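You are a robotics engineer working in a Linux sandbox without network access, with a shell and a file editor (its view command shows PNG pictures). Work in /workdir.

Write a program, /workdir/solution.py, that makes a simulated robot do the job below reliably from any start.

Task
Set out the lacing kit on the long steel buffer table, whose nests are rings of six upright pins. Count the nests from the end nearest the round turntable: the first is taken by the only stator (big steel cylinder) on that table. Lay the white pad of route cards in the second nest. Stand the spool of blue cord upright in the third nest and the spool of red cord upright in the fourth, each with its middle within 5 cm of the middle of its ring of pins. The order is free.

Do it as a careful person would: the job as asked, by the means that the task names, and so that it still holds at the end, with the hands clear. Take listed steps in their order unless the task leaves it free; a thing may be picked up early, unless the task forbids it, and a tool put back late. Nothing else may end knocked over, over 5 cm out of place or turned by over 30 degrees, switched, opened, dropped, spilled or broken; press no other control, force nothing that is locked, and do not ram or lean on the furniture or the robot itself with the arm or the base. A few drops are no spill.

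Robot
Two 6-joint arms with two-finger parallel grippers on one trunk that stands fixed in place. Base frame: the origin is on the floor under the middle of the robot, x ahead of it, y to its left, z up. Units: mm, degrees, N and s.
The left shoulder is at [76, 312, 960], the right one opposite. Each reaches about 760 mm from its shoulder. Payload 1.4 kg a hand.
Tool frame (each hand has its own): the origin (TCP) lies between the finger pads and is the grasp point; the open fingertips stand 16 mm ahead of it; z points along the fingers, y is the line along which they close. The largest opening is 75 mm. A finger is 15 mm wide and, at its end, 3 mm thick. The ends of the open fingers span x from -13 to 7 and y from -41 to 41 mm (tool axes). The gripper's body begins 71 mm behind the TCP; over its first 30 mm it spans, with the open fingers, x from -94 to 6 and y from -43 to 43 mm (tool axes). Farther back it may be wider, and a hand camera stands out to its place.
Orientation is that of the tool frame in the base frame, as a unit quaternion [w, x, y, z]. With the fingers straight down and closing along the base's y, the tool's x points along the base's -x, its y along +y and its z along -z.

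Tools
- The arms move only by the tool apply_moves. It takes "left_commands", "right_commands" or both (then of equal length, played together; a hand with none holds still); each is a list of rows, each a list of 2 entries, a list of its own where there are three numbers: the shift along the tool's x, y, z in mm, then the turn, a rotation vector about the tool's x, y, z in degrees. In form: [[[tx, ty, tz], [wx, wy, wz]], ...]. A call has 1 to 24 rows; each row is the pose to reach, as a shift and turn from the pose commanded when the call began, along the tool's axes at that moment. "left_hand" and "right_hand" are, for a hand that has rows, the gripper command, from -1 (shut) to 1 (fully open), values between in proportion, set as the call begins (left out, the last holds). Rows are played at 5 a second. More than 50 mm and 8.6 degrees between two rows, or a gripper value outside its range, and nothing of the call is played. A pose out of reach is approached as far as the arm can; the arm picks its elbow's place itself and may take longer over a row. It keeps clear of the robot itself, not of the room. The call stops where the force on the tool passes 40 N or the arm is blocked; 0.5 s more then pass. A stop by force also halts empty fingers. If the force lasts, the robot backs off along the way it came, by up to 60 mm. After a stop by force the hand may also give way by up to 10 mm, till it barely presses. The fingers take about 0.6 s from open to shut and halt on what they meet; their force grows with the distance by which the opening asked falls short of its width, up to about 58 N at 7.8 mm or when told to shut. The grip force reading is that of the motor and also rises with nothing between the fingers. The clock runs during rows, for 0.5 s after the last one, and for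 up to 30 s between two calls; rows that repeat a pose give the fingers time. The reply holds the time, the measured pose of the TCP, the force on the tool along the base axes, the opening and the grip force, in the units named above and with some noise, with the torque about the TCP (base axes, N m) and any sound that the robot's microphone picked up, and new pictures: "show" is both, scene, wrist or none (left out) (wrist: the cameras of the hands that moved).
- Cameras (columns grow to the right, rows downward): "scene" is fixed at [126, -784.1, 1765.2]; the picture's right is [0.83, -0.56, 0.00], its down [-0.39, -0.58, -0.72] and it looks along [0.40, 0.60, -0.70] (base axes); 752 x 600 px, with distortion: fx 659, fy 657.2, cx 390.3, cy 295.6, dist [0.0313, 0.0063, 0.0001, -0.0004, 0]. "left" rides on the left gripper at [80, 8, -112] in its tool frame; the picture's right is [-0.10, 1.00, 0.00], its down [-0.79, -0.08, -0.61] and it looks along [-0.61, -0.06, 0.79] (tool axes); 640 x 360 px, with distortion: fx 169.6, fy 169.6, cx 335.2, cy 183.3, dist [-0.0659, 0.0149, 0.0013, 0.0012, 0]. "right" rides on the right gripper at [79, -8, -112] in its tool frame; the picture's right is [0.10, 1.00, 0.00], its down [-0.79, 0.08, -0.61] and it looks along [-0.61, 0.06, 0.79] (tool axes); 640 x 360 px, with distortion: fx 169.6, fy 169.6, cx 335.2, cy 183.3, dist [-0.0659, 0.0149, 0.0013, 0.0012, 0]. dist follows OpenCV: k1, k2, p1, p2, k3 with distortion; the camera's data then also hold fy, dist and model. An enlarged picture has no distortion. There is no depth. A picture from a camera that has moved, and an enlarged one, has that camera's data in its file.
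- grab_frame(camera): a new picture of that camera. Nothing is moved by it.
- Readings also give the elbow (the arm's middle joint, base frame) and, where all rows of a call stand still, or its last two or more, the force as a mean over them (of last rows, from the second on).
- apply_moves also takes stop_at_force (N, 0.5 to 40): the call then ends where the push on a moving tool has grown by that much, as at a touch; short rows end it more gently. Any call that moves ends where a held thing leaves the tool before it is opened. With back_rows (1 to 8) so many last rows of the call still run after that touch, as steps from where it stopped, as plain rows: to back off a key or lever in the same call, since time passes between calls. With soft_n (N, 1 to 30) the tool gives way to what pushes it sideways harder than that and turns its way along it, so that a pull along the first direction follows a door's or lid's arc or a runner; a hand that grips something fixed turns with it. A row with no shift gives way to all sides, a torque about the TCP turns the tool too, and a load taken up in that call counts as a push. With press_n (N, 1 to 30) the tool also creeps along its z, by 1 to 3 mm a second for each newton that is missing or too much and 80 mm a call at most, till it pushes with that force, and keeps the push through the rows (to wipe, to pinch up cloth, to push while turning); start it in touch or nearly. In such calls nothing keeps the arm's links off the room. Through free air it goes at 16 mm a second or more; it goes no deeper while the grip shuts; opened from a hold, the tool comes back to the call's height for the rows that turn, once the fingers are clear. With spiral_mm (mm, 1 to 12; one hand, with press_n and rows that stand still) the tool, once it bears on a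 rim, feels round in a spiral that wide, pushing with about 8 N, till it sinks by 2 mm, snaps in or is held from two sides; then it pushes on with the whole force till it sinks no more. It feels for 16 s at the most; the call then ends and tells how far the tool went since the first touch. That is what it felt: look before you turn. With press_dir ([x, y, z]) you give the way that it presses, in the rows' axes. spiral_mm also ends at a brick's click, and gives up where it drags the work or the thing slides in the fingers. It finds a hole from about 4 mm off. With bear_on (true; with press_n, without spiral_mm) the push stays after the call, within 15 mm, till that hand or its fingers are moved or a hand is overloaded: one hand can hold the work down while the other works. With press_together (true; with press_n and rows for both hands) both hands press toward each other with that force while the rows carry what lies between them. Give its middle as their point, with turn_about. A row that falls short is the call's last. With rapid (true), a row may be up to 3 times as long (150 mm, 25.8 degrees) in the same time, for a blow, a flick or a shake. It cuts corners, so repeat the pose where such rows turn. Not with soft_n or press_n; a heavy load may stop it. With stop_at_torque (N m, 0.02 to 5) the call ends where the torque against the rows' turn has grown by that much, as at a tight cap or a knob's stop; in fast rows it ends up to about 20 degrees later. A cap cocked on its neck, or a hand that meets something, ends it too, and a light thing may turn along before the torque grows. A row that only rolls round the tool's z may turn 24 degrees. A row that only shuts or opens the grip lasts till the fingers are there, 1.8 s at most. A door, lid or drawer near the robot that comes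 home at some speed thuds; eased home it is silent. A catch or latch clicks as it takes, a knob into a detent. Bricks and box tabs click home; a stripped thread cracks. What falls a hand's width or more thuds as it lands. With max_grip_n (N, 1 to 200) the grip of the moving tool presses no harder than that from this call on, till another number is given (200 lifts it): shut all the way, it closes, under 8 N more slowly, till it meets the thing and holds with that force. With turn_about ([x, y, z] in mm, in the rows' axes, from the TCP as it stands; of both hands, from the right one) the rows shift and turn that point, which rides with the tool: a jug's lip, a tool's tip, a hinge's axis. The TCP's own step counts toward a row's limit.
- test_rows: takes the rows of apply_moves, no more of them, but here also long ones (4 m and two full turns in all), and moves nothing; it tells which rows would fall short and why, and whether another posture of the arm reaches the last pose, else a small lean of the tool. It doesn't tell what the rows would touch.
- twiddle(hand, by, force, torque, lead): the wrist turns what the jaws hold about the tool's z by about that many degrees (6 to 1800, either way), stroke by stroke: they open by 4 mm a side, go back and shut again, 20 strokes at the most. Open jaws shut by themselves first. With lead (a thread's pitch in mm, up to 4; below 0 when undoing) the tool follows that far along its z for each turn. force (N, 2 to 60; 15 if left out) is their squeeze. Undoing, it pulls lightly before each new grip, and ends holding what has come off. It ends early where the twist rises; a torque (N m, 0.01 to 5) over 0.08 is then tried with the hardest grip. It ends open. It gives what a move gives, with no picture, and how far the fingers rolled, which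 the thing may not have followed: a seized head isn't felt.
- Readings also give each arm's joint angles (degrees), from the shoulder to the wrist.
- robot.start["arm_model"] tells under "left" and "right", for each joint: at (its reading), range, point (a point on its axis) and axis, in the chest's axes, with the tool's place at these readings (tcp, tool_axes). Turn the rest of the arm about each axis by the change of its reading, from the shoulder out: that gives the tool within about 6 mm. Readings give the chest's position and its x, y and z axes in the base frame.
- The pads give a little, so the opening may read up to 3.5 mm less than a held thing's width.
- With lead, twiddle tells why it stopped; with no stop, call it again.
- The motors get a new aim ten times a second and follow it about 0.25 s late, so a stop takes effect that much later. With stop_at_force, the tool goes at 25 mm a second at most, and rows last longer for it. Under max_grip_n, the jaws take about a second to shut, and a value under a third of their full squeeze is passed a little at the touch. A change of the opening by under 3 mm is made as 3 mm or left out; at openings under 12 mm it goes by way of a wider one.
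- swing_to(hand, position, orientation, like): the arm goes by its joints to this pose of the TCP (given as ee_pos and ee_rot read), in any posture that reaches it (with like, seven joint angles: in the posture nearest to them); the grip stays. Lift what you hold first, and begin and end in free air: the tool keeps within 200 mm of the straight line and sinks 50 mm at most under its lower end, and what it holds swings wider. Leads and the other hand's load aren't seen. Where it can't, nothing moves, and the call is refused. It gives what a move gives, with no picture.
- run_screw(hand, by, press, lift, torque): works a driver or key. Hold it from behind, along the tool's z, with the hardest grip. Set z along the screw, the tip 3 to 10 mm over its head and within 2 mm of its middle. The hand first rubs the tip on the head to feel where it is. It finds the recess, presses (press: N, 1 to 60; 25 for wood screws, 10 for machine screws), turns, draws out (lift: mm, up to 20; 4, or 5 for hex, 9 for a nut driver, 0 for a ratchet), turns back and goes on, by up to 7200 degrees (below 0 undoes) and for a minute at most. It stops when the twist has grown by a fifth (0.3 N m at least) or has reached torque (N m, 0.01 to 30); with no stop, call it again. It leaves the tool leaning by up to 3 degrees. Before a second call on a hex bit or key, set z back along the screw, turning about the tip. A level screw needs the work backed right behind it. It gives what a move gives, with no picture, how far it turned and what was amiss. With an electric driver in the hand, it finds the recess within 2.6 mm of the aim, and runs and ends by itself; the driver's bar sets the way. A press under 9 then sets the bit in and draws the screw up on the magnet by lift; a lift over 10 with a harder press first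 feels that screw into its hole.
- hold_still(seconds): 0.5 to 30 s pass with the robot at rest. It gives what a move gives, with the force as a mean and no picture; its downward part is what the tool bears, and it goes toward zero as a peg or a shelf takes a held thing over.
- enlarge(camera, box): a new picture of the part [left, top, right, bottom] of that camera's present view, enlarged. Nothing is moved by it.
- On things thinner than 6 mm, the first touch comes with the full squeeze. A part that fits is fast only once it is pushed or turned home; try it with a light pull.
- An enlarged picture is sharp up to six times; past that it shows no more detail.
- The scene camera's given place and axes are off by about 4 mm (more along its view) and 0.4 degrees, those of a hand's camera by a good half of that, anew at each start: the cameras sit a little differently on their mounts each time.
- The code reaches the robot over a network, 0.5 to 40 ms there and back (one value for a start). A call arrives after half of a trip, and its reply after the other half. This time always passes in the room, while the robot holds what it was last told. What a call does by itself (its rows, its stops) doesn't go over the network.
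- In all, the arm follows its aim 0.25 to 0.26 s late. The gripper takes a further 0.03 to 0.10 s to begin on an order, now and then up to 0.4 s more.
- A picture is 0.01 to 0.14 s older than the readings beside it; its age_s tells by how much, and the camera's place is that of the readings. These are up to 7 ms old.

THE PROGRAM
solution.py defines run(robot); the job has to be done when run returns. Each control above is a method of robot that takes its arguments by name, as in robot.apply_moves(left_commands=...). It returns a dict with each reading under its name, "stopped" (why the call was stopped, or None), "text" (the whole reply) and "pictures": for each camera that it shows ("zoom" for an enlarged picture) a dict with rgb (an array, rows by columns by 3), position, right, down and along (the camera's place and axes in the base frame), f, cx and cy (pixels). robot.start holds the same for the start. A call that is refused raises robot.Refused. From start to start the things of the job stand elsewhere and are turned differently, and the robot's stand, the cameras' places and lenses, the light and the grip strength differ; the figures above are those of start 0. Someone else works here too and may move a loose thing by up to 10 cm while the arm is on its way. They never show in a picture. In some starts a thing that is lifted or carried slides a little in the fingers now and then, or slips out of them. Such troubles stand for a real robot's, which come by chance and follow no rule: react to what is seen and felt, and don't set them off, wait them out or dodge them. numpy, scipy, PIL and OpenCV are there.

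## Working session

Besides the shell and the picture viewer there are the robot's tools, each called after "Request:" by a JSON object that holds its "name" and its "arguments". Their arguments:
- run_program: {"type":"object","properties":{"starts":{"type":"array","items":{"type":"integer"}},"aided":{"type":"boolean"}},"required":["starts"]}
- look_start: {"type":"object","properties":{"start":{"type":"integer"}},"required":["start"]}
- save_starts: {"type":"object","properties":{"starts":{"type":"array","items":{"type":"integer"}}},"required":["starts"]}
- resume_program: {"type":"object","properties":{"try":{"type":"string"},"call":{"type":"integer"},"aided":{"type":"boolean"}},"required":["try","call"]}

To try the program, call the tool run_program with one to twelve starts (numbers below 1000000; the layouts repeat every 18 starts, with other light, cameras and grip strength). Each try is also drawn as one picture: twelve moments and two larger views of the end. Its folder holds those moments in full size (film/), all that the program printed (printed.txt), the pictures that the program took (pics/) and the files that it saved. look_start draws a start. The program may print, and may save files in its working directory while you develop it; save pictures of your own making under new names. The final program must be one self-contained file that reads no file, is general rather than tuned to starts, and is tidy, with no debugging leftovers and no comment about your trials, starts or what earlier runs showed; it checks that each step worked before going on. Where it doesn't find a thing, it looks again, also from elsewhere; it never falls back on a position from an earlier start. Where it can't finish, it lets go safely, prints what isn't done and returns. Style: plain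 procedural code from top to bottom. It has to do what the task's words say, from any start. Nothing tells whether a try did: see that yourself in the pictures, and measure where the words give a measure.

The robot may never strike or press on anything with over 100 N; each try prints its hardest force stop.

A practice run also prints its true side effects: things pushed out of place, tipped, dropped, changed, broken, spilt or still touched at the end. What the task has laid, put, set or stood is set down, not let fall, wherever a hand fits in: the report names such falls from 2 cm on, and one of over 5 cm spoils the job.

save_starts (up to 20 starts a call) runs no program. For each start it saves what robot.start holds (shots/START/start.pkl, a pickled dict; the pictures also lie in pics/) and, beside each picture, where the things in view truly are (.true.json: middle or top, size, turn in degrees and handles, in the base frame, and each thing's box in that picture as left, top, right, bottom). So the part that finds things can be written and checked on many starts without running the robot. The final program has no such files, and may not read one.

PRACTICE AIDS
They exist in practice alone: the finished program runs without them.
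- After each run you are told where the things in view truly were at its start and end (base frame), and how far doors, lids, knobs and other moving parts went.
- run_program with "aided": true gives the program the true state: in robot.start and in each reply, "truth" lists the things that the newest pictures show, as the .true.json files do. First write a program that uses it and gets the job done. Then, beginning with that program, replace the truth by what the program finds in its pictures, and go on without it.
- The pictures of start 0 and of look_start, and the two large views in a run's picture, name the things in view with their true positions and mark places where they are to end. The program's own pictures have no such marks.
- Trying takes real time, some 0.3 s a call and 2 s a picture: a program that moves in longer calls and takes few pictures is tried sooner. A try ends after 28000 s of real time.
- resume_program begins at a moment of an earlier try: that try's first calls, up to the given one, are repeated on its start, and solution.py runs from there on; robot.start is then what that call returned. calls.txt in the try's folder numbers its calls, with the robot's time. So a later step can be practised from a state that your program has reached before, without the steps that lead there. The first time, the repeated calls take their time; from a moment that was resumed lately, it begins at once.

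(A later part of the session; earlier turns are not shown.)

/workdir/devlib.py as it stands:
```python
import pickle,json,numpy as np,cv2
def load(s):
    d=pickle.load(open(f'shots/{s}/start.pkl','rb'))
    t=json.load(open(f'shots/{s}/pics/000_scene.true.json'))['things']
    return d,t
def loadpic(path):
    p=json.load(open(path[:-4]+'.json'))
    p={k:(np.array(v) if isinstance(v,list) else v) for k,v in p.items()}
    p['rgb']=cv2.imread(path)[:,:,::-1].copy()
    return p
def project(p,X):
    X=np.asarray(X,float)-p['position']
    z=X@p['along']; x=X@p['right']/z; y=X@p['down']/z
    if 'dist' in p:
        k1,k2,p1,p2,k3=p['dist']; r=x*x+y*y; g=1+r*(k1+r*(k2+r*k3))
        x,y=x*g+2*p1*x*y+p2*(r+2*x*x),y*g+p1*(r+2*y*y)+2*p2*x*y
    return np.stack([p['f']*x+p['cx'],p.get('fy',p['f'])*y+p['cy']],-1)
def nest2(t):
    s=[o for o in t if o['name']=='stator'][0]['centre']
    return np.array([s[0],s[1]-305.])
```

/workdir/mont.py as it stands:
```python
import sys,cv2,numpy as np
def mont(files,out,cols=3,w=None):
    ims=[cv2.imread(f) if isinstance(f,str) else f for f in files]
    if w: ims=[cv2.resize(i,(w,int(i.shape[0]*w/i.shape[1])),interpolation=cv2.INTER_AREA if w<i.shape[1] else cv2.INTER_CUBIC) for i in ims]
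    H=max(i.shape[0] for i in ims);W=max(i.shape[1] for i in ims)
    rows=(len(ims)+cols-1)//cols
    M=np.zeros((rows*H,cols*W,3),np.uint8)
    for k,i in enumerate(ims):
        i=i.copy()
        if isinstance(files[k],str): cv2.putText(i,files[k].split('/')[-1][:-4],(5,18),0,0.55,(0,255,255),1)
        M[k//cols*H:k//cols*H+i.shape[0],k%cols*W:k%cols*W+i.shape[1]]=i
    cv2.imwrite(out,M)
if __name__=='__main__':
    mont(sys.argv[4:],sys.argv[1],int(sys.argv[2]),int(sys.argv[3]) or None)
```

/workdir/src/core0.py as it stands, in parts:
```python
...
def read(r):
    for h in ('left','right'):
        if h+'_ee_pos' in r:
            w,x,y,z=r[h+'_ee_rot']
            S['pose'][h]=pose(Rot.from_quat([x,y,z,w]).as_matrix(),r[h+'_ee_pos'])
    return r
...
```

```bash
cd /workdir; grep -v "^left\|^chest" runs/005_start12/printed.txt | head -32|cut -c1-250; python3 mont.py pics/a.png 3 0 runs/005_start12/pics/00[5-9]_zoom.png runs/005_start12/pics/01*_zoom.png; ls runs/005_start12/pics/*.png
```

```text
time_s: 2.8
right_ee_pos: [377.6, -329.3, 1199.3]
right_ee_rot: [0.379, 0.0, 0.925, -0.001]
right_contact_force: [-2.7, -0.9, -5.7]
right_wrist_torque: [0.0, 0.0, 0.08]
right_gripper_width: 75.0
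right_grip_force: 0.1
right_joint angles: [-7.1, -3.6, 0.0, 62.4, 76.8, 85.0, -5.2]
right_elbow: [63.0, -299.9, 1223.1]
right joints allow a turn about the tool's z of: [130.0, -120.0]
(array([ 2.4, -0.7,  0.7]), array([ 0.1059079 , -0.43925778,  0.04386849]))
(array([33.5, 39. , 20.5]), array([ 0.08772438,  0.79518099, -0.21178539])) [2.3, 12.2, 0.0, 35.1, 86.9, 91.5, 1.4] [-4.7, -2.7, -9.0]
(array([31.4, 37.5, 24.7]), array([-0.42468846, -0.13949023, -0.20680195])) [3.2, -25.8, 0.0, 102.8, 23.2, 92.8, 0.9] [2.1, -0.1, 4.8]
(array([30.3, 37.1, 25.8]), array([ 0.09418374, -0.21248309, -0.23830557])) [-9.2, -30.3, 0.0, 115.8, 14.9, 80.8, 88.2] [2.3, 0.5, 3.7]
(array([31.3, 38.5, 25.9]), array([-0.24827091, -0.32661276, -0.20832403])) [15.7, -29.5, 0.0, 115.2, 15.0, 105.2, -86.8] [0.2, -1.2, -0.5]
(array([32. , 36.5, 25.4]), array([ 0.49892641,  0.17026525, -0.00885274])) [-23.4, 7.2, 0.0, 63.5, 76.3, 12.3, -56.8] [-0.7, -1.5, 0.5]
(array([30.66095791, 38.10536762, 23.82388155]), array([ 0.18784674,  0.60497956, -0.14717472])) [15.4, -2.4, 0.0, 75.2, 61.9, 86.6, -3.9] [-0.7, -2.2, -2.0]
  settle [30.7 38.1 23.8] [ 0.19  0.6  -0.15] -> [1.16 0.41 0.72] [-0.25 -0.1  -0.01] [-3.8, -2.2, -7.1]
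  settle [1.2 0.4 0.7] [-0.25 -0.1  -0.01] -> [-0.74  0.21 -0.18] [-0.18 -0.24 -0.1 ] [-6.3, -3.2, -9.2]
  settle [-0.7  0.2 -0.2] [-0.18 -0.24 -0.1 ] -> [-0.34 -0.19 -0.48] [0.36 0.12 0.26] [1.2, 0.2, 1.3]
  settle [-0.3 -0.2 -0.5] [0.36 0.12 0.26] -> [-0.84  0.51  1.42] [ 0.26 -0.21  0.34] [-2.0, -0.1, -2.9]
(array([29.19135871, 36.04945699, 25.36854249]), array([ 0.17862874, -0.4354978 ,  0.03095101])) [16.2, 2.6, 0.0, 79.0, 54.0, 87.1, -3.0] [5.9, 3.3, 4.8]
  settle [29.2 36.  25.4] [ 0.18 -0.44  0.03] -> [ 2.59  2.15 -2.93] [-0.22  1.05 -0.28] [-5.2, -3.0, -5.6]
  settle [ 2.6  2.1 -2.9] [-0.22  1.05 -0.28] -> [-0.41  0.25  0.87] [-0.16  0.02  0.04] [-1.6, -1.4, -2.4]
  settle [-0.4  0.2  0.9] [-0.16  0.02  0.04] -> [-0.21  0.35  0.27] [-0.06  0.04  0.09] [-3.7, -1.2, -4.3]
  settle [-0.2  0.3  0.3] [-0.06  0.04  0.09] -> [ 0.09  0.05 -0.03] [-0.12  0.03 -0.06] [-2.8, -2.0, -4.7]
(array([30.28263928, 38.39031956, 25.21980515]), array([-0.01183705, -0.46994908,  0.19618924])) [16.2, 5.9, 0.0, 81.2, 48.5, 87.1, -2.8] [4.9, 2.7, 3.8]
  settle [30.3 38.4 25.2] [-0.01 -0.47  0.2 ] -> [3.88 1.29 1.32] [ 0.21  0.87 -0.61] [-6.9, -3.9, -6.6]
  settle [3.9 1.3 1.3] [ 0.21  0.87 -0.61] -> [-1.12 -1.11 -1.18] [-0.08  0.15  0.09] [-5.0, -2.4, -4.4]
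  settle [-1.1 -1.1 -1.2] [-0.08  0.15  0.09] -> [-1.22 -0.81 -1.28] [-0.08  0.15  0.09] [-2.7, -0.8, -2.2]
  settle [-1.2 -0.8 -1.3] [-0.08  0.15  0.09] -> [-0.92 -0.71 -0.78] [-0.06  0.04  0.09] [1.9, 0.4, 2.3]
1 [-1.25  0.88  0.29] [-0.06  0.04  0.09] [0.7, -0.2, 0.1]
runs/005_start12/pics/000_left.png
runs/005_start12/pics/000_right.png
runs/005_start12/pics/000_scene.png
runs/005_start12/pics/002_zoom.png
runs/005_start12/pics/003_zoom.png
runs/005_start12/pics/004_zoom.png
runs/005_start12/pics/006_zoom.png
runs/005_start12/pics/009_zoom.png
runs/005_start12/pics/011_zoom.png
runs/005_start12/pics/015_zoom.png
runs/005_start12/pics/017_zoom.png
runs/005_start12/pics/024_right.png
runs/005_start12/pics/025_zoom.png
runs/005_start12/pics/026_zoom.png
runs/005_start12/pics/033_right.png
runs/005_start12/pics/034_zoom.png
runs/005_start12/pics/035_zoom.png
runs/005_start12/pics/042_right.png
runs/005_start12/pics/043_zoom.png
runs/005_start12/pics/044_zoom.png
```

```bash
cd /workdir; d=runs/005_start12/pics; python3 mont.py pics/a.png 3 0 $d/006_zoom.png $d/009_zoom.png $d/011_zoom.png $d/015_zoom.png $d/017_zoom.png $d/044_zoom.png;  python3 mont.py pics/b.png 3 0 $d/024_right.png $d/033_right.png $d/042_right.png $d/025_zoom.png $d/034_zoom.png $d/043_zoom.png
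```

```text
(no output)
```

View /workdir/pics/a.png

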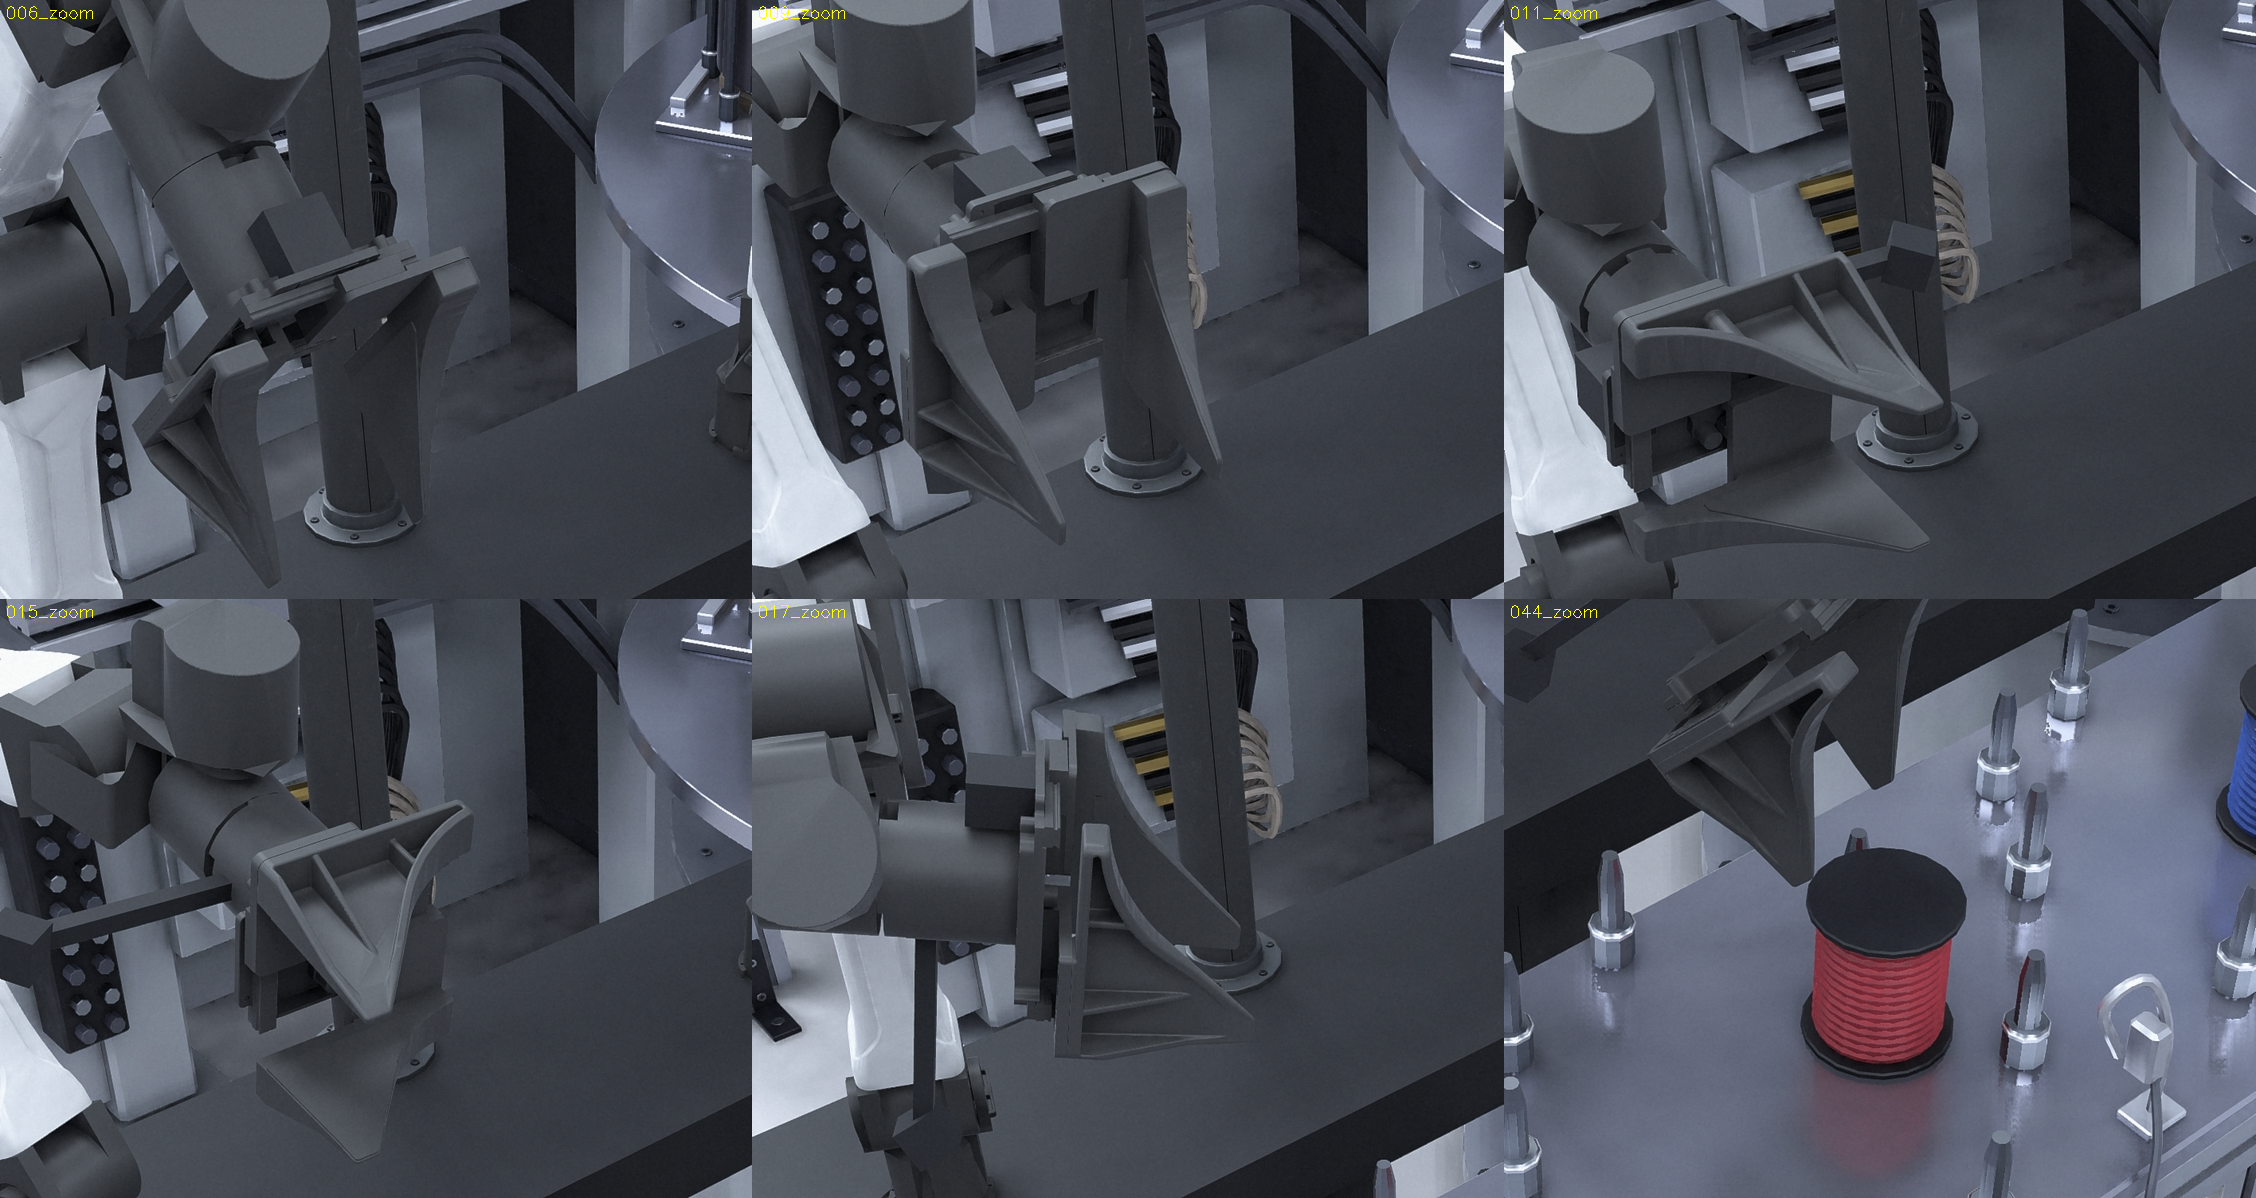

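View /workdir/pics/b.png

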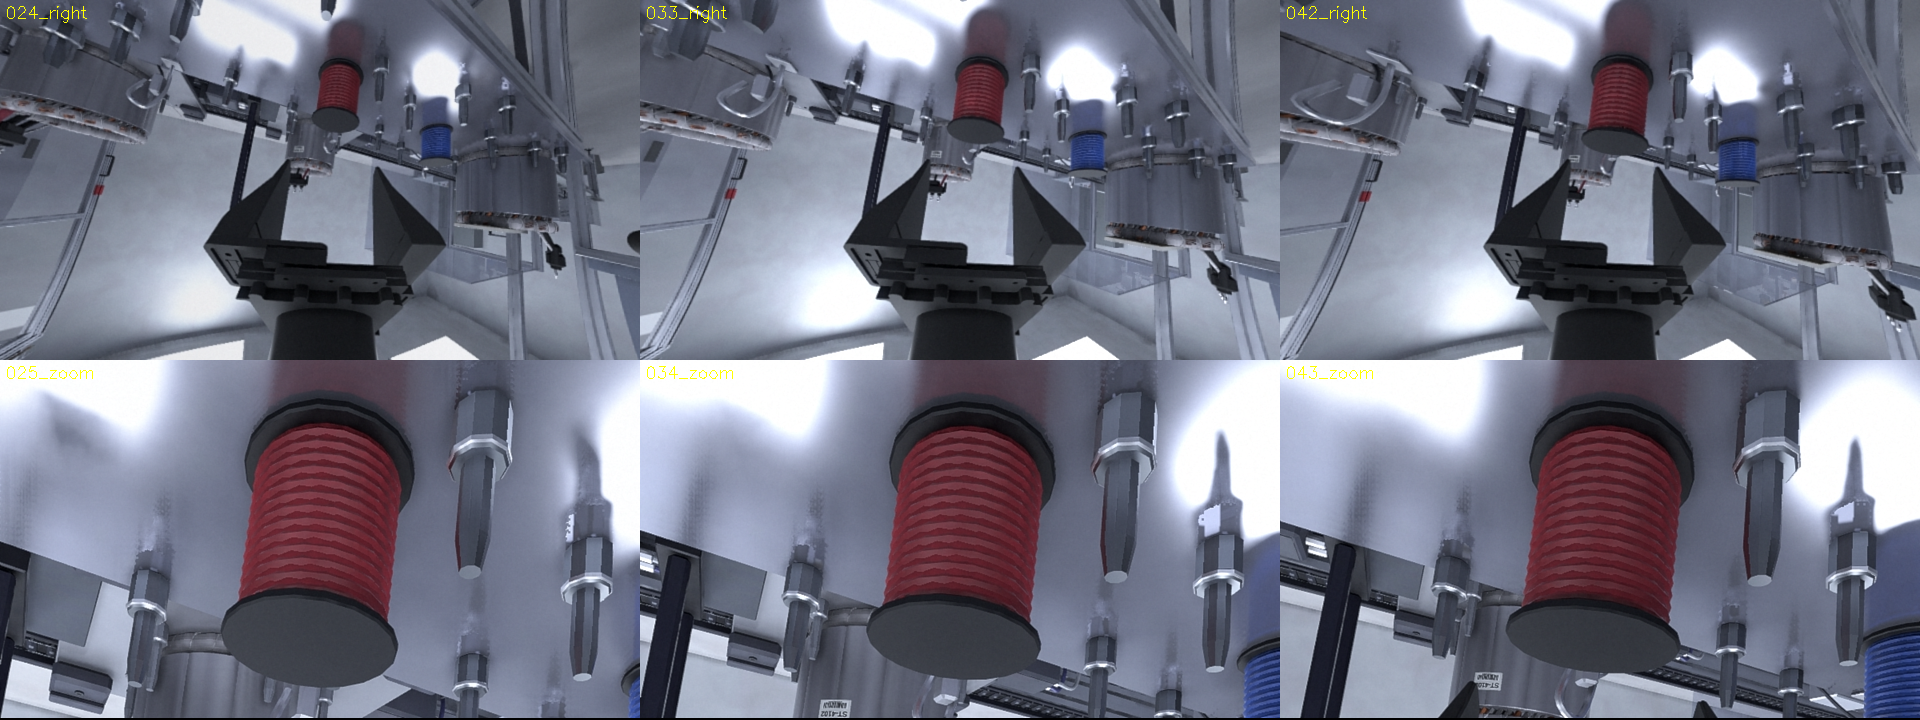

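```bash
cd /workdir; python3 -c "
from devlib import *
from mont import mont
ims=[]
for run,c,k in (('005_start16',(532,-400),'004'),('005_start12',(532,-500),'004')):
    p=loadpic(f'runs/{run}/pics/{k}_zoom.png')
    for z in (1060,):
        ys,xs=np.meshgrid(np.arange(170,-170,-1/3.),np.arange(170,-170,-1/3.))
        uv=project(p,np.stack([xs+c[0],ys+c[1],xs*0+z],-1)).astype('f4')
        im=cv2.remap(p['rgb'][:,:,::-1],uv[...,0],uv[...,1],cv2.INTER_CUBIC).copy()
        ims.append(im)
mont(ims,'pics/a.png',2)
"
```

```text
(no output)
```

View /workdir/pics/a.png

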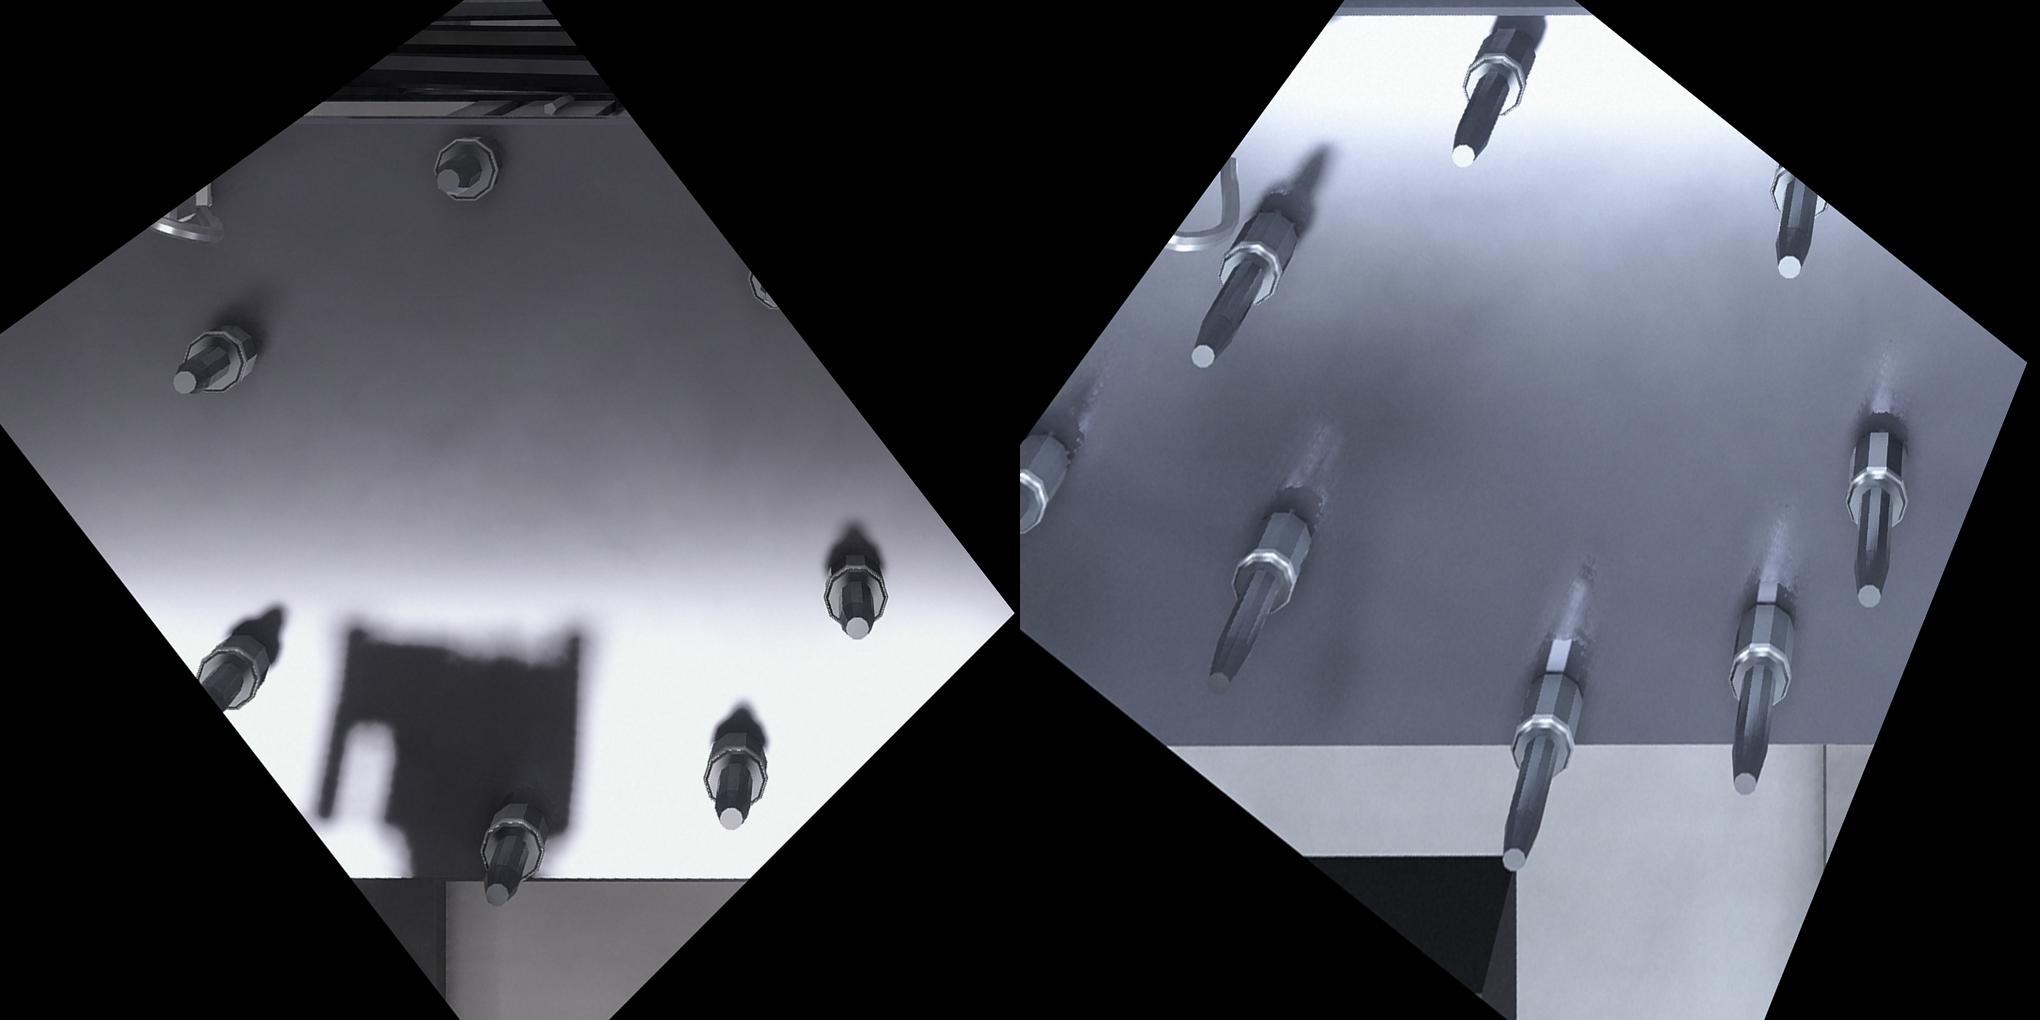

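```bash
cd /workdir; cat > t1.py <<'EOF'
from devlib import *
from mont import mont
def ray(p,uv):
    return p['right']*(uv[0]-p['cx'])/p['f']+p['down']*(uv[1]-p['cy'])/p['f']+p['along']
def side(p,c,prof,w=25,sc=8):
    d=c[:2]-p['position'][:2];d/=np.linalg.norm(d);s=np.array([d[1],-d[0],0])
    us,zs=np.meshgrid(np.arange(-w,w,1/sc),np.arange(115,-35,-1/sc))
    uv=project(p,c+us[...,None]*s+zs[...,None]*[0,0,1]).astype('f4')
    im=cv2.remap(p['rgb'][:,:,::-1],uv[...,0],uv[...,1],cv2.INTER_CUBIC).copy()
    im=np.clip(im*1.4,0,255).astype('u1')
    for r,z in prof:
        for a in np.linspace(0,2*np.pi,40):
            X=c+[r*np.cos(a),r*np.sin(a),z];n=np.r_[d,0];o=p['position']
            Y=o+(X-o)*((c-o)@n)/((X-o)@n)-c
            cv2.circle(im,(int((Y@s+w)*sc),int((115-Y[2])*sc)),1,(0,255,0),-1)
    return im
ims=[]
p=loadpic('runs/005_start12/pics/004_zoom.png')
H=70
for u,v in ((849,595),(183,356),(494,859),(443,155)):
    X=np.array([532+170-v/3,-500+170-u/3,1060]);o=p['position']
    X=o+(X-o)*(1000+H-o[2])/(1060-o[2]);X[2]=1000
    ims.append(side(p,X,[(3.6,H),(6,58),(10.5,26),(9.5,0)]))
p=loadpic('runs/002_start0/pics/002_zoom.png')
r=ray(p,(999-752,158));X=p['position']+r*(1078-p['position'][2])/r[2];X[2]=1000;print(X)
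ims.append(side(p,X,[(35,0),(35,3),(35,75),(35,78),(30,3)],w=45))
cv2.imwrite('pics/a.png',np.hstack(ims))
EOF
python3 t1.py
```

```text
[ 556.98833291 -128.30049401 1000.        ]
```

View /workdir/pics/a.png

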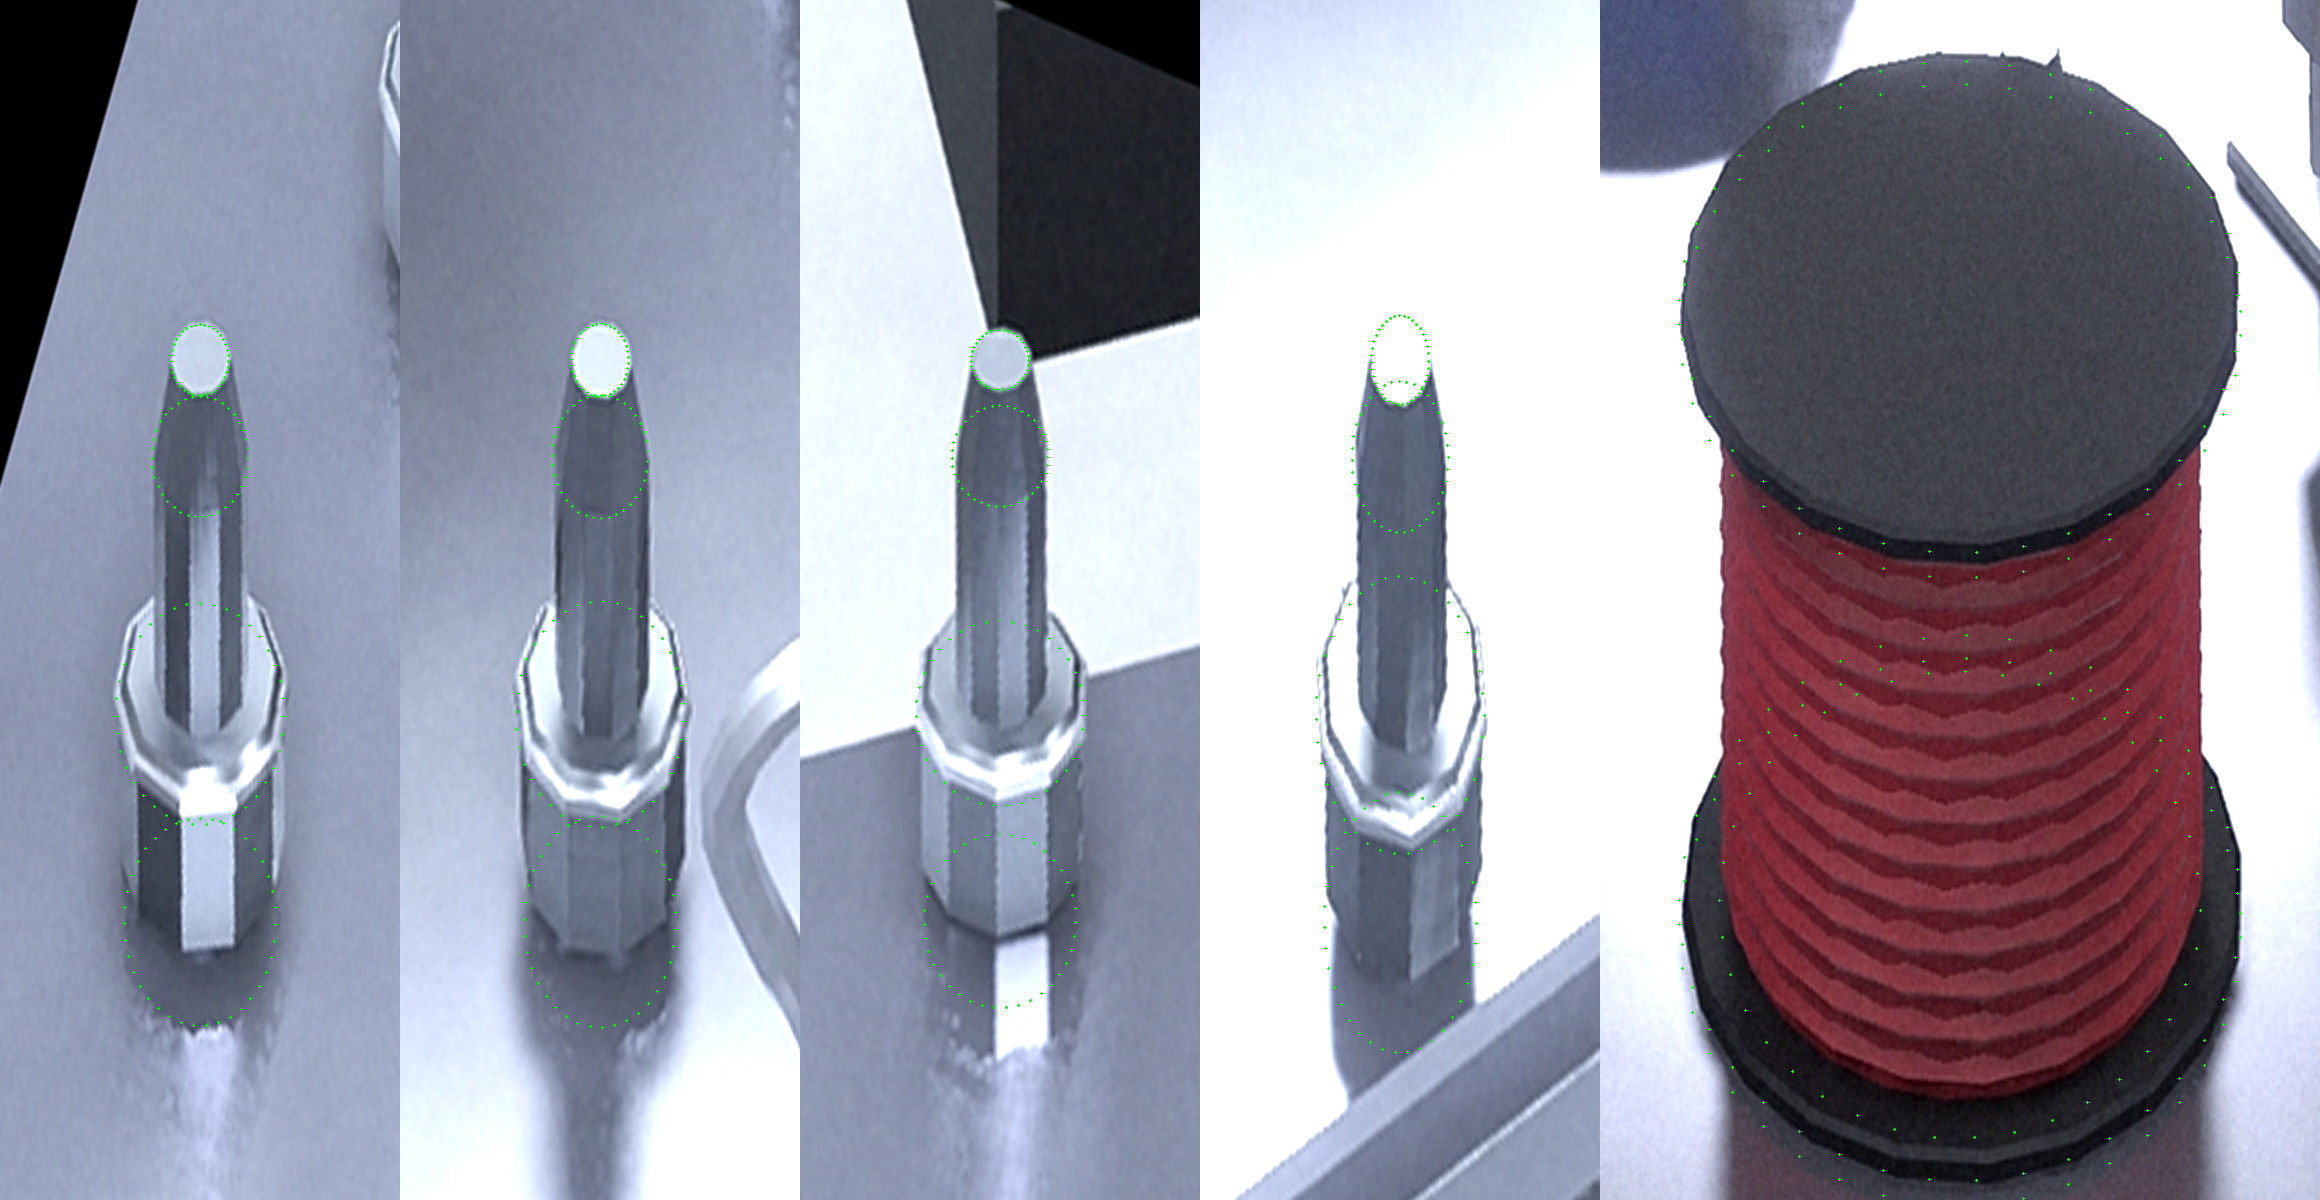

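```bash
cd /workdir; cat > src/v1.py <<'EOF'
import numpy as np, cv2
from scipy.spatial.transform import Rotation
UP = np.array([0.0, 0.0, 1.0])
TABLE_Z = 1000.0
TABLE_HALF = 134.0
NEST_PITCH = 305.0
RING = np.array([[117, 21], [79.5, -88], [-30, -115], [-92.5, -73], [-118, 4], [-59, 102], [50, 107]], float)
PIN_HEIGHT = 60.0
SPOOL_RADIUS, SPOOL_HEIGHT, CORD_RADIUS, FLANGE = 35.0, 78.0, 30.0, 4.0
STATOR_RADIUS, STATOR_BODY, STATOR_TOP = 107.5, 178.0, 205.0
PAD = np.array([148.0, 105.0, 9.5])

def pose(rotation=np.eye(3), position=(0, 0, 0)):
    T = np.eye(4)
    T[:3, :3], T[:3, 3] = rotation, position
    return T

def turn(degrees):
    return Rotation.from_rotvec(np.array(degrees, float), degrees=True).as_matrix()

def carry(T, points):
    return np.asarray(points, float) @ T[:3, :3].T + T[:3, 3]

def nudged(T, step, pivot):
    """T turned by step[3:] (degrees) about the pivot, then shifted by step[:3]."""
    R = turn(step[3:])
    return pose(R, pivot - R @ pivot + step[:3]) @ T

def camera_pose(picture):
    return pose(np.column_stack([picture["right"], picture["down"], picture["along"]]), picture["position"])

def as_view(picture, correction=np.eye(4)):
    return {"rgb": np.asarray(picture["rgb"], np.float32), "pose": correction @ camera_pose(picture),
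            "focal": np.array([picture["f"], picture.get("fy", picture["f"])]),
            "centre": np.array([picture["cx"], picture["cy"]]), "dist": picture.get("dist", np.zeros(5))}

def project(view, points):
    local = (points - view["pose"][:3, 3]) @ view["pose"][:3, :3]
    depth = np.maximum(local[..., 2], 1e-3)
    x, y = np.clip(local[..., 0] / depth, -9, 9), np.clip(local[..., 1] / depth, -9, 9)
    k1, k2, p1, p2, k3 = view["dist"]
    r = x * x + y * y
    gain = 1 + r * (k1 + r * (k2 + r * k3))
    pixels = np.stack([x * gain + 2 * p1 * x * y + p2 * (r + 2 * x * x),
                       y * gain + 2 * p2 * x * y + p1 * (r + 2 * y * y)], -1) * view["focal"] + view["centre"]
    pixels[(local[..., 2] < 10) | (r > 5)] = -1000
    return pixels

def in_frame(view, pixels, margin=2):
    size = np.array(view["rgb"].shape[1::-1])
    return np.all((pixels > margin) & (pixels < size - 1 - margin), -1)

def sample(image, pixels):
    flat = np.asarray(pixels, np.float32).reshape(-1, 2)
    padded = np.vstack([flat, np.zeros((-len(flat) % 1024, 2), np.float32)]).reshape(-1, 1024, 2)
    values = cv2.remap(image, padded, None, cv2.INTER_LINEAR).reshape(-1, *image.shape[2:])
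    return values[:len(flat)].reshape(pixels.shape[:-1] + image.shape[2:])

def blur(image, sigma):
    return cv2.GaussianBlur(image, (0, 0), sigma)

def gradient(image, sigma=0.8):
    sharp = blur(image, sigma) - blur(image, 4 * sigma)
    return np.dstack([cv2.Sobel(sharp, cv2.CV_32F, 1, 0), cv2.Sobel(sharp, cv2.CV_32F, 0, 1)]) / 8

def grey_gradient(view):
    grey = view["rgb"].mean(2)
    return gradient(np.log(grey + 40)) / 0.02

def edge_field(grad):
    """Per pixel: how clear an edge is there (0 to 1), as a vector at twice the angle of its normal."""
    gx, gy = grad[..., 0], grad[..., 1]
    return np.dstack([gx * gx - gy * gy, 2 * gx * gy]) / (gx * gx + gy * gy + 1)[..., None]

def normals(view, points, tangents):
    pixels = project(view, points)
    along = project(view, points + tangents) - pixels
    along /= np.linalg.norm(along, axis=-1, keepdims=True) + 1e-9
    return pixels, np.stack([-along[..., 1], along[..., 0]], -1)

def edge_match(field, pixels, normal):
    value = sample(field, pixels)
    nx, ny = normal[..., 0], normal[..., 1]
    return value[..., 0] * (nx * nx - ny * ny) + value[..., 1] * 2 * nx * ny

def round_outline(centre, eye, sides, arcs):
    """Points and tangents on the outline of an upright round thing as seen from eye.
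    sides: (radius, height); arcs: (radius, height, angles from the side that faces the eye)."""
    to_eye = (eye - centre) * [1, 1, 0]
    distance = np.linalg.norm(to_eye) + 1e-6
    facing = np.arctan2(to_eye[1], to_eye[0])
    points, tangents = [], []
    for radius, z in sides:
        for sign in (-1, 1):
            a = facing + sign * np.arccos(min(radius / distance, 1))
            points.append([radius * np.cos(a), radius * np.sin(a), z])
            tangents.append([0, 0, sign])
    for radius, z, angles in arcs:
        for a in facing + np.radians(angles):
            points.append([radius * np.cos(a), radius * np.sin(a), z])
            tangents.append([-np.sin(a), np.cos(a), 0])
    return centre + np.array(points), np.array(tangents, float)

def pins(nests):
    return np.array([[x, y - NEST_PITCH * (n - 1), 0] for n in nests for x, y in RING])

PIN_SIDES = [(10.2, 4), (10.2, 9), (10.2, 14), (5.7, 28), (5.7, 35), (5.7, 42), (5.5, 49), (4.4, 56)]
PIN_ARCS = [(10.2, 0, [-40, 0, 40]), (10.2, 17, [-40, 0, 40]), (10.2, 18, [-125, 125]), (3.6, 60, [0, 150, 210])]

def table_outline(eye):
    parts = [round_outline(pin, eye, PIN_SIDES, PIN_ARCS) for pin in pins(range(2, 6))]
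    return np.vstack([p for p, _ in parts]), np.vstack([t for _, t in parts])

def fit_outline(view, grad, outline, T, pivot, sigma, reaches, signed=False):
    """Move the pose T so that the outline lies on the picture's edges; sigma is how far each of
    its six freedoms is expected to move. Gives the pose and each outline point's support (0 to 1)."""
    step, sigma, start = np.zeros(6), np.array(sigma, float), T
    for reach in reaches:
        points, tangents = outline(carry(np.linalg.inv(T), view["pose"][:3, 3]))
        pixels, normal = normals(view, carry(T, points), tangents @ T[:3, :3].T)
        offsets = np.linspace(-1.5, 1.5, 49) * (reach + 1)
        values = sample(grad, pixels[:, None] + offsets[:, None] * normal[:, None])
        across = np.einsum("ijk,ik->ij", values, normal)
        across = np.maximum(across, 0) if signed else np.abs(across)
        clear = across ** 2 / ((values ** 2).sum(-1) + 1)
        peak = (across >= np.roll(across, 1, 1)) & (across > np.roll(across, -1, 1))
        merit = peak * clear ** 2 * across ** 0.3 * np.exp(-0.5 * (offsets / reach) ** 2)
        best = merit[:, 1:-1].argmax(1) + 1
        rows = np.arange(len(best))
        weight = (peak * clear ** 2)[rows, best] * in_frame(view, pixels)
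        target = pixels + offsets[best, None] * normal
        def misses(s):
            return ((project(view, carry(nudged(start, s, pivot), points)) - target) * normal).sum(1)
        for _ in range(3):
            miss = misses(step)
            slope = np.column_stack([(misses(step + 0.01 * e) - miss) / 0.01 for e in np.eye(6)])
            w = weight / (1 + (miss / (0.5 * reach)) ** 2) / (2.0 * reach) ** 2
            w *= np.abs(slope).max(1) < 500
            step = step - np.linalg.solve(slope.T @ (slope * w[:, None]) + np.diag(sigma ** -2.0),
                                          slope.T @ (w * miss) + step / sigma ** 2)
        T = nudged(start, step, pivot)
    support = weight * np.exp(-0.5 * (misses(step) / reaches[-1]) ** 2)
    return T, np.where(in_frame(view, pixels), support, np.nan)

def pin_likeness(view, field, feet):
    """How much the picture looks as if a lone pin stood at each of these places."""
    to_eye = view["pose"][:3, 3] - feet
    side = np.cross(UP, to_eye)
    side /= np.linalg.norm(side, axis=-1, keepdims=True)
    busy = blur(np.linalg.norm(field, axis=2), 1.5)
    soft = blur(field, 1.0)
    _, normal = normals(view, feet + 30 * UP, UP)
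    total = 0
    for radius, z in PIN_SIDES[::2] + PIN_SIDES[-1:]:
        for sign in (-1, 1):
            total += edge_match(soft, project(view, feet + sign * radius * side + z * UP), normal)
            total -= sample(busy, project(view, feet + sign * (radius + 14) * side + z * UP))
    return total / 10

def stator_outline(eye):
    return round_outline(np.zeros(3), eye, [(STATOR_RADIUS, z) for z in range(40, 175, 15)],
                         [(STATOR_RADIUS, STATOR_BODY, range(-85, 90, 5))])

def find_table(view):
    grad = grey_gradient(view)
    field = edge_field(grad)
    cell = 3.0
    xs, ys = np.arange(100, 1050, cell), np.arange(-1300, 1100, cell)
    feet = np.stack(np.meshgrid(xs, ys, [TABLE_Z], indexing="ij"), -1)[:, :, 0]
    likeness = cv2.dilate(np.maximum(pin_likeness(view, field, feet), 0).astype(np.float32), np.ones((2, 2))) 
    likeness = blur(likeness, 0.8)
    origins = np.stack(np.meshgrid(np.arange(330, 800, cell), np.arange(0, NEST_PITCH, cell), indexing="ij"), -1)
    best = []
    for yaw in np.arange(-20, 20.1, 0.5):
        spots = origins[:, :, None] + (pins(range(0, 5)) @ turn([0, 0, yaw]).T)[:, :2]
        score = sample(likeness, ((spots - [xs[0], ys[0]]) / cell)[..., ::-1]).sum(-1)
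        i = np.unravel_index(score.argmax(), score.shape)
        best.append((score[i], yaw, *origins[i]))
    best.sort(reverse=True)
    score, yaw, x, y = best[0]
    return best,likeness
EOF
cat > t2.py <<'EOF'
exec(open('src/v1.py').read())
import devlib as D,time
from mont import mont
ims=[]
for s in range(54):
    d,t=D.load(s);v=as_view(d['pictures']['scene']);c=D.nest2(t)
    t0=time.time();b,l=find_table(v)
    other=[x for x in b if abs(x[1]-b[0][1])>4][0]
    print(s,np.round(b[0][:2],1),np.round(b[0][2:]-c),round(other[0],1),round(time.time()-t0,1))
    if s in(0,1,16,17,44,53): ims.append(cv2.cvtColor((np.clip(l*2,0,1)*255).astype('u1'),8))
mont(ims,'pics/a.png',2)
EOF
python3 t2.py
```

```text
0 [ 5.7 -0.5] [11. -2.] 2.4 1.3
1 [3.8 0. ] [-1. -2.] 1.5 1.2
2 [3.8 0.5] [-10.  -2.] 2.0 1.4
3 [6.1 0. ] [-1. 13.] 2.3 1.5
4 [4.7 0.5] [-4.  1.] 1.8 1.6
5 [3.4 0. ] [5. 1.] 1.5 1.6
6 [5.7 1. ] [-7.  7.] 2.3 1.6
7 [ 4.9 -0.5] [-4. -2.] 2.4 1.6
8 [5.2 0. ] [2. 1.] 1.8 1.6
9 [8.6 0. ] [-2. 13.] 2.2 1.5
10 [4.9 0.5] [-1. -2.] 2.2 1.5
11 [6.2 0. ] [ 7. 13.] 2.3 1.4
12 [3.5 0.5] [5. 1.] 1.6 1.2
13 [6.4 0. ] [7. 4.] 2.5 1.3
14 [ 5.  -0.5] [ 2. -2.] 1.7 1.5
15 [3.2 0.5] [-14.   6.] 1.8 1.5
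16 [3.8 0. ] [-4.  0.] 1.6 1.6
17 [ 6.6 -0.5] [ 8. -2.] 2.4 1.5
18 [4.4 0.5] [-1.  1.] 1.7 1.6
19 [ 6.9 -0.5] [17. 10.] 2.0 1.6
20 [3.8 0.5] [ -4. -11.] 2.2 1.6
21 [5.5 0. ] [-7. -5.] 2.2 1.6
22 [4.2 0. ] [8. 7.] 2.5 1.4
23 [ 5.2 -0.5] [ 5. 19.] 2.8 1.1
24 [3.3 0. ] [-1. -2.] 1.3 1.2
25 [4.9 0. ] [8. 7.] 2.1 1.5
26 [4.2 0. ] [-1.  1.] 2.0 1.5
27 [4.5 0. ] [1. 4.] 1.9 1.6
28 [3.6 0.5] [-4.  1.] 1.3 1.7
29 [2.9 0. ] [ 1. -5.] 1.7 1.7
30 [2.  0.5] [-1. -8.] 1.3 1.7
31 [6.6 0. ] [1. 4.] 2.2 1.7
32 [ 6.  -0.5] [-4.  7.] 2.4 1.6
33 [ 6.  -0.5] [10.  6.] 1.5 1.3
34 [6.8 0. ] [-7.  0.] 2.2 1.1
35 [6.3 0. ] [5. 1.] 2.8 1.3
36 [3.6 0.5] [-4.  7.] 1.3 1.5
37 [6.2 0. ] [11.  4.] 2.6 1.6
38 [3. 0.] [ 2. -8.] 1.3 1.7
39 [6.7 0. ] [11. 16.] 1.7 1.6
40 [2.4 0. ] [ 2. -2.] 1.3 1.6
41 [ 5.1 -0.5] [11.  7.] 2.1 1.5
42 [5.3 0. ] [-10.   4.] 2.2 1.5
43 [4.4 0.5] [-1. 10.] 1.7 1.4
44 [4. 0.] [2. 4.] 1.5 1.2
45 [4.9 0. ] [1. 4.] 2.0 1.2
46 [5.4 0. ] [5. 7.] 1.6 1.5
47 [3.8 0. ] [ 1. -2.] 1.6 1.6
48 [4.5 0.5] [-4. -2.] 1.7 1.2
49 [6.9 0.5] [10.  1.] 2.1 1.3
50 [ 6.  -0.5] [-1. -5.] 2.4 1.5
51 [ 4.5 -0.5] [1. 0.] 1.9 1.5
52 [3.8 0. ] [-1.  0.] 1.8 1.1
53 [3.8 0. ] [-4. -5.] 1.7 1.3
```

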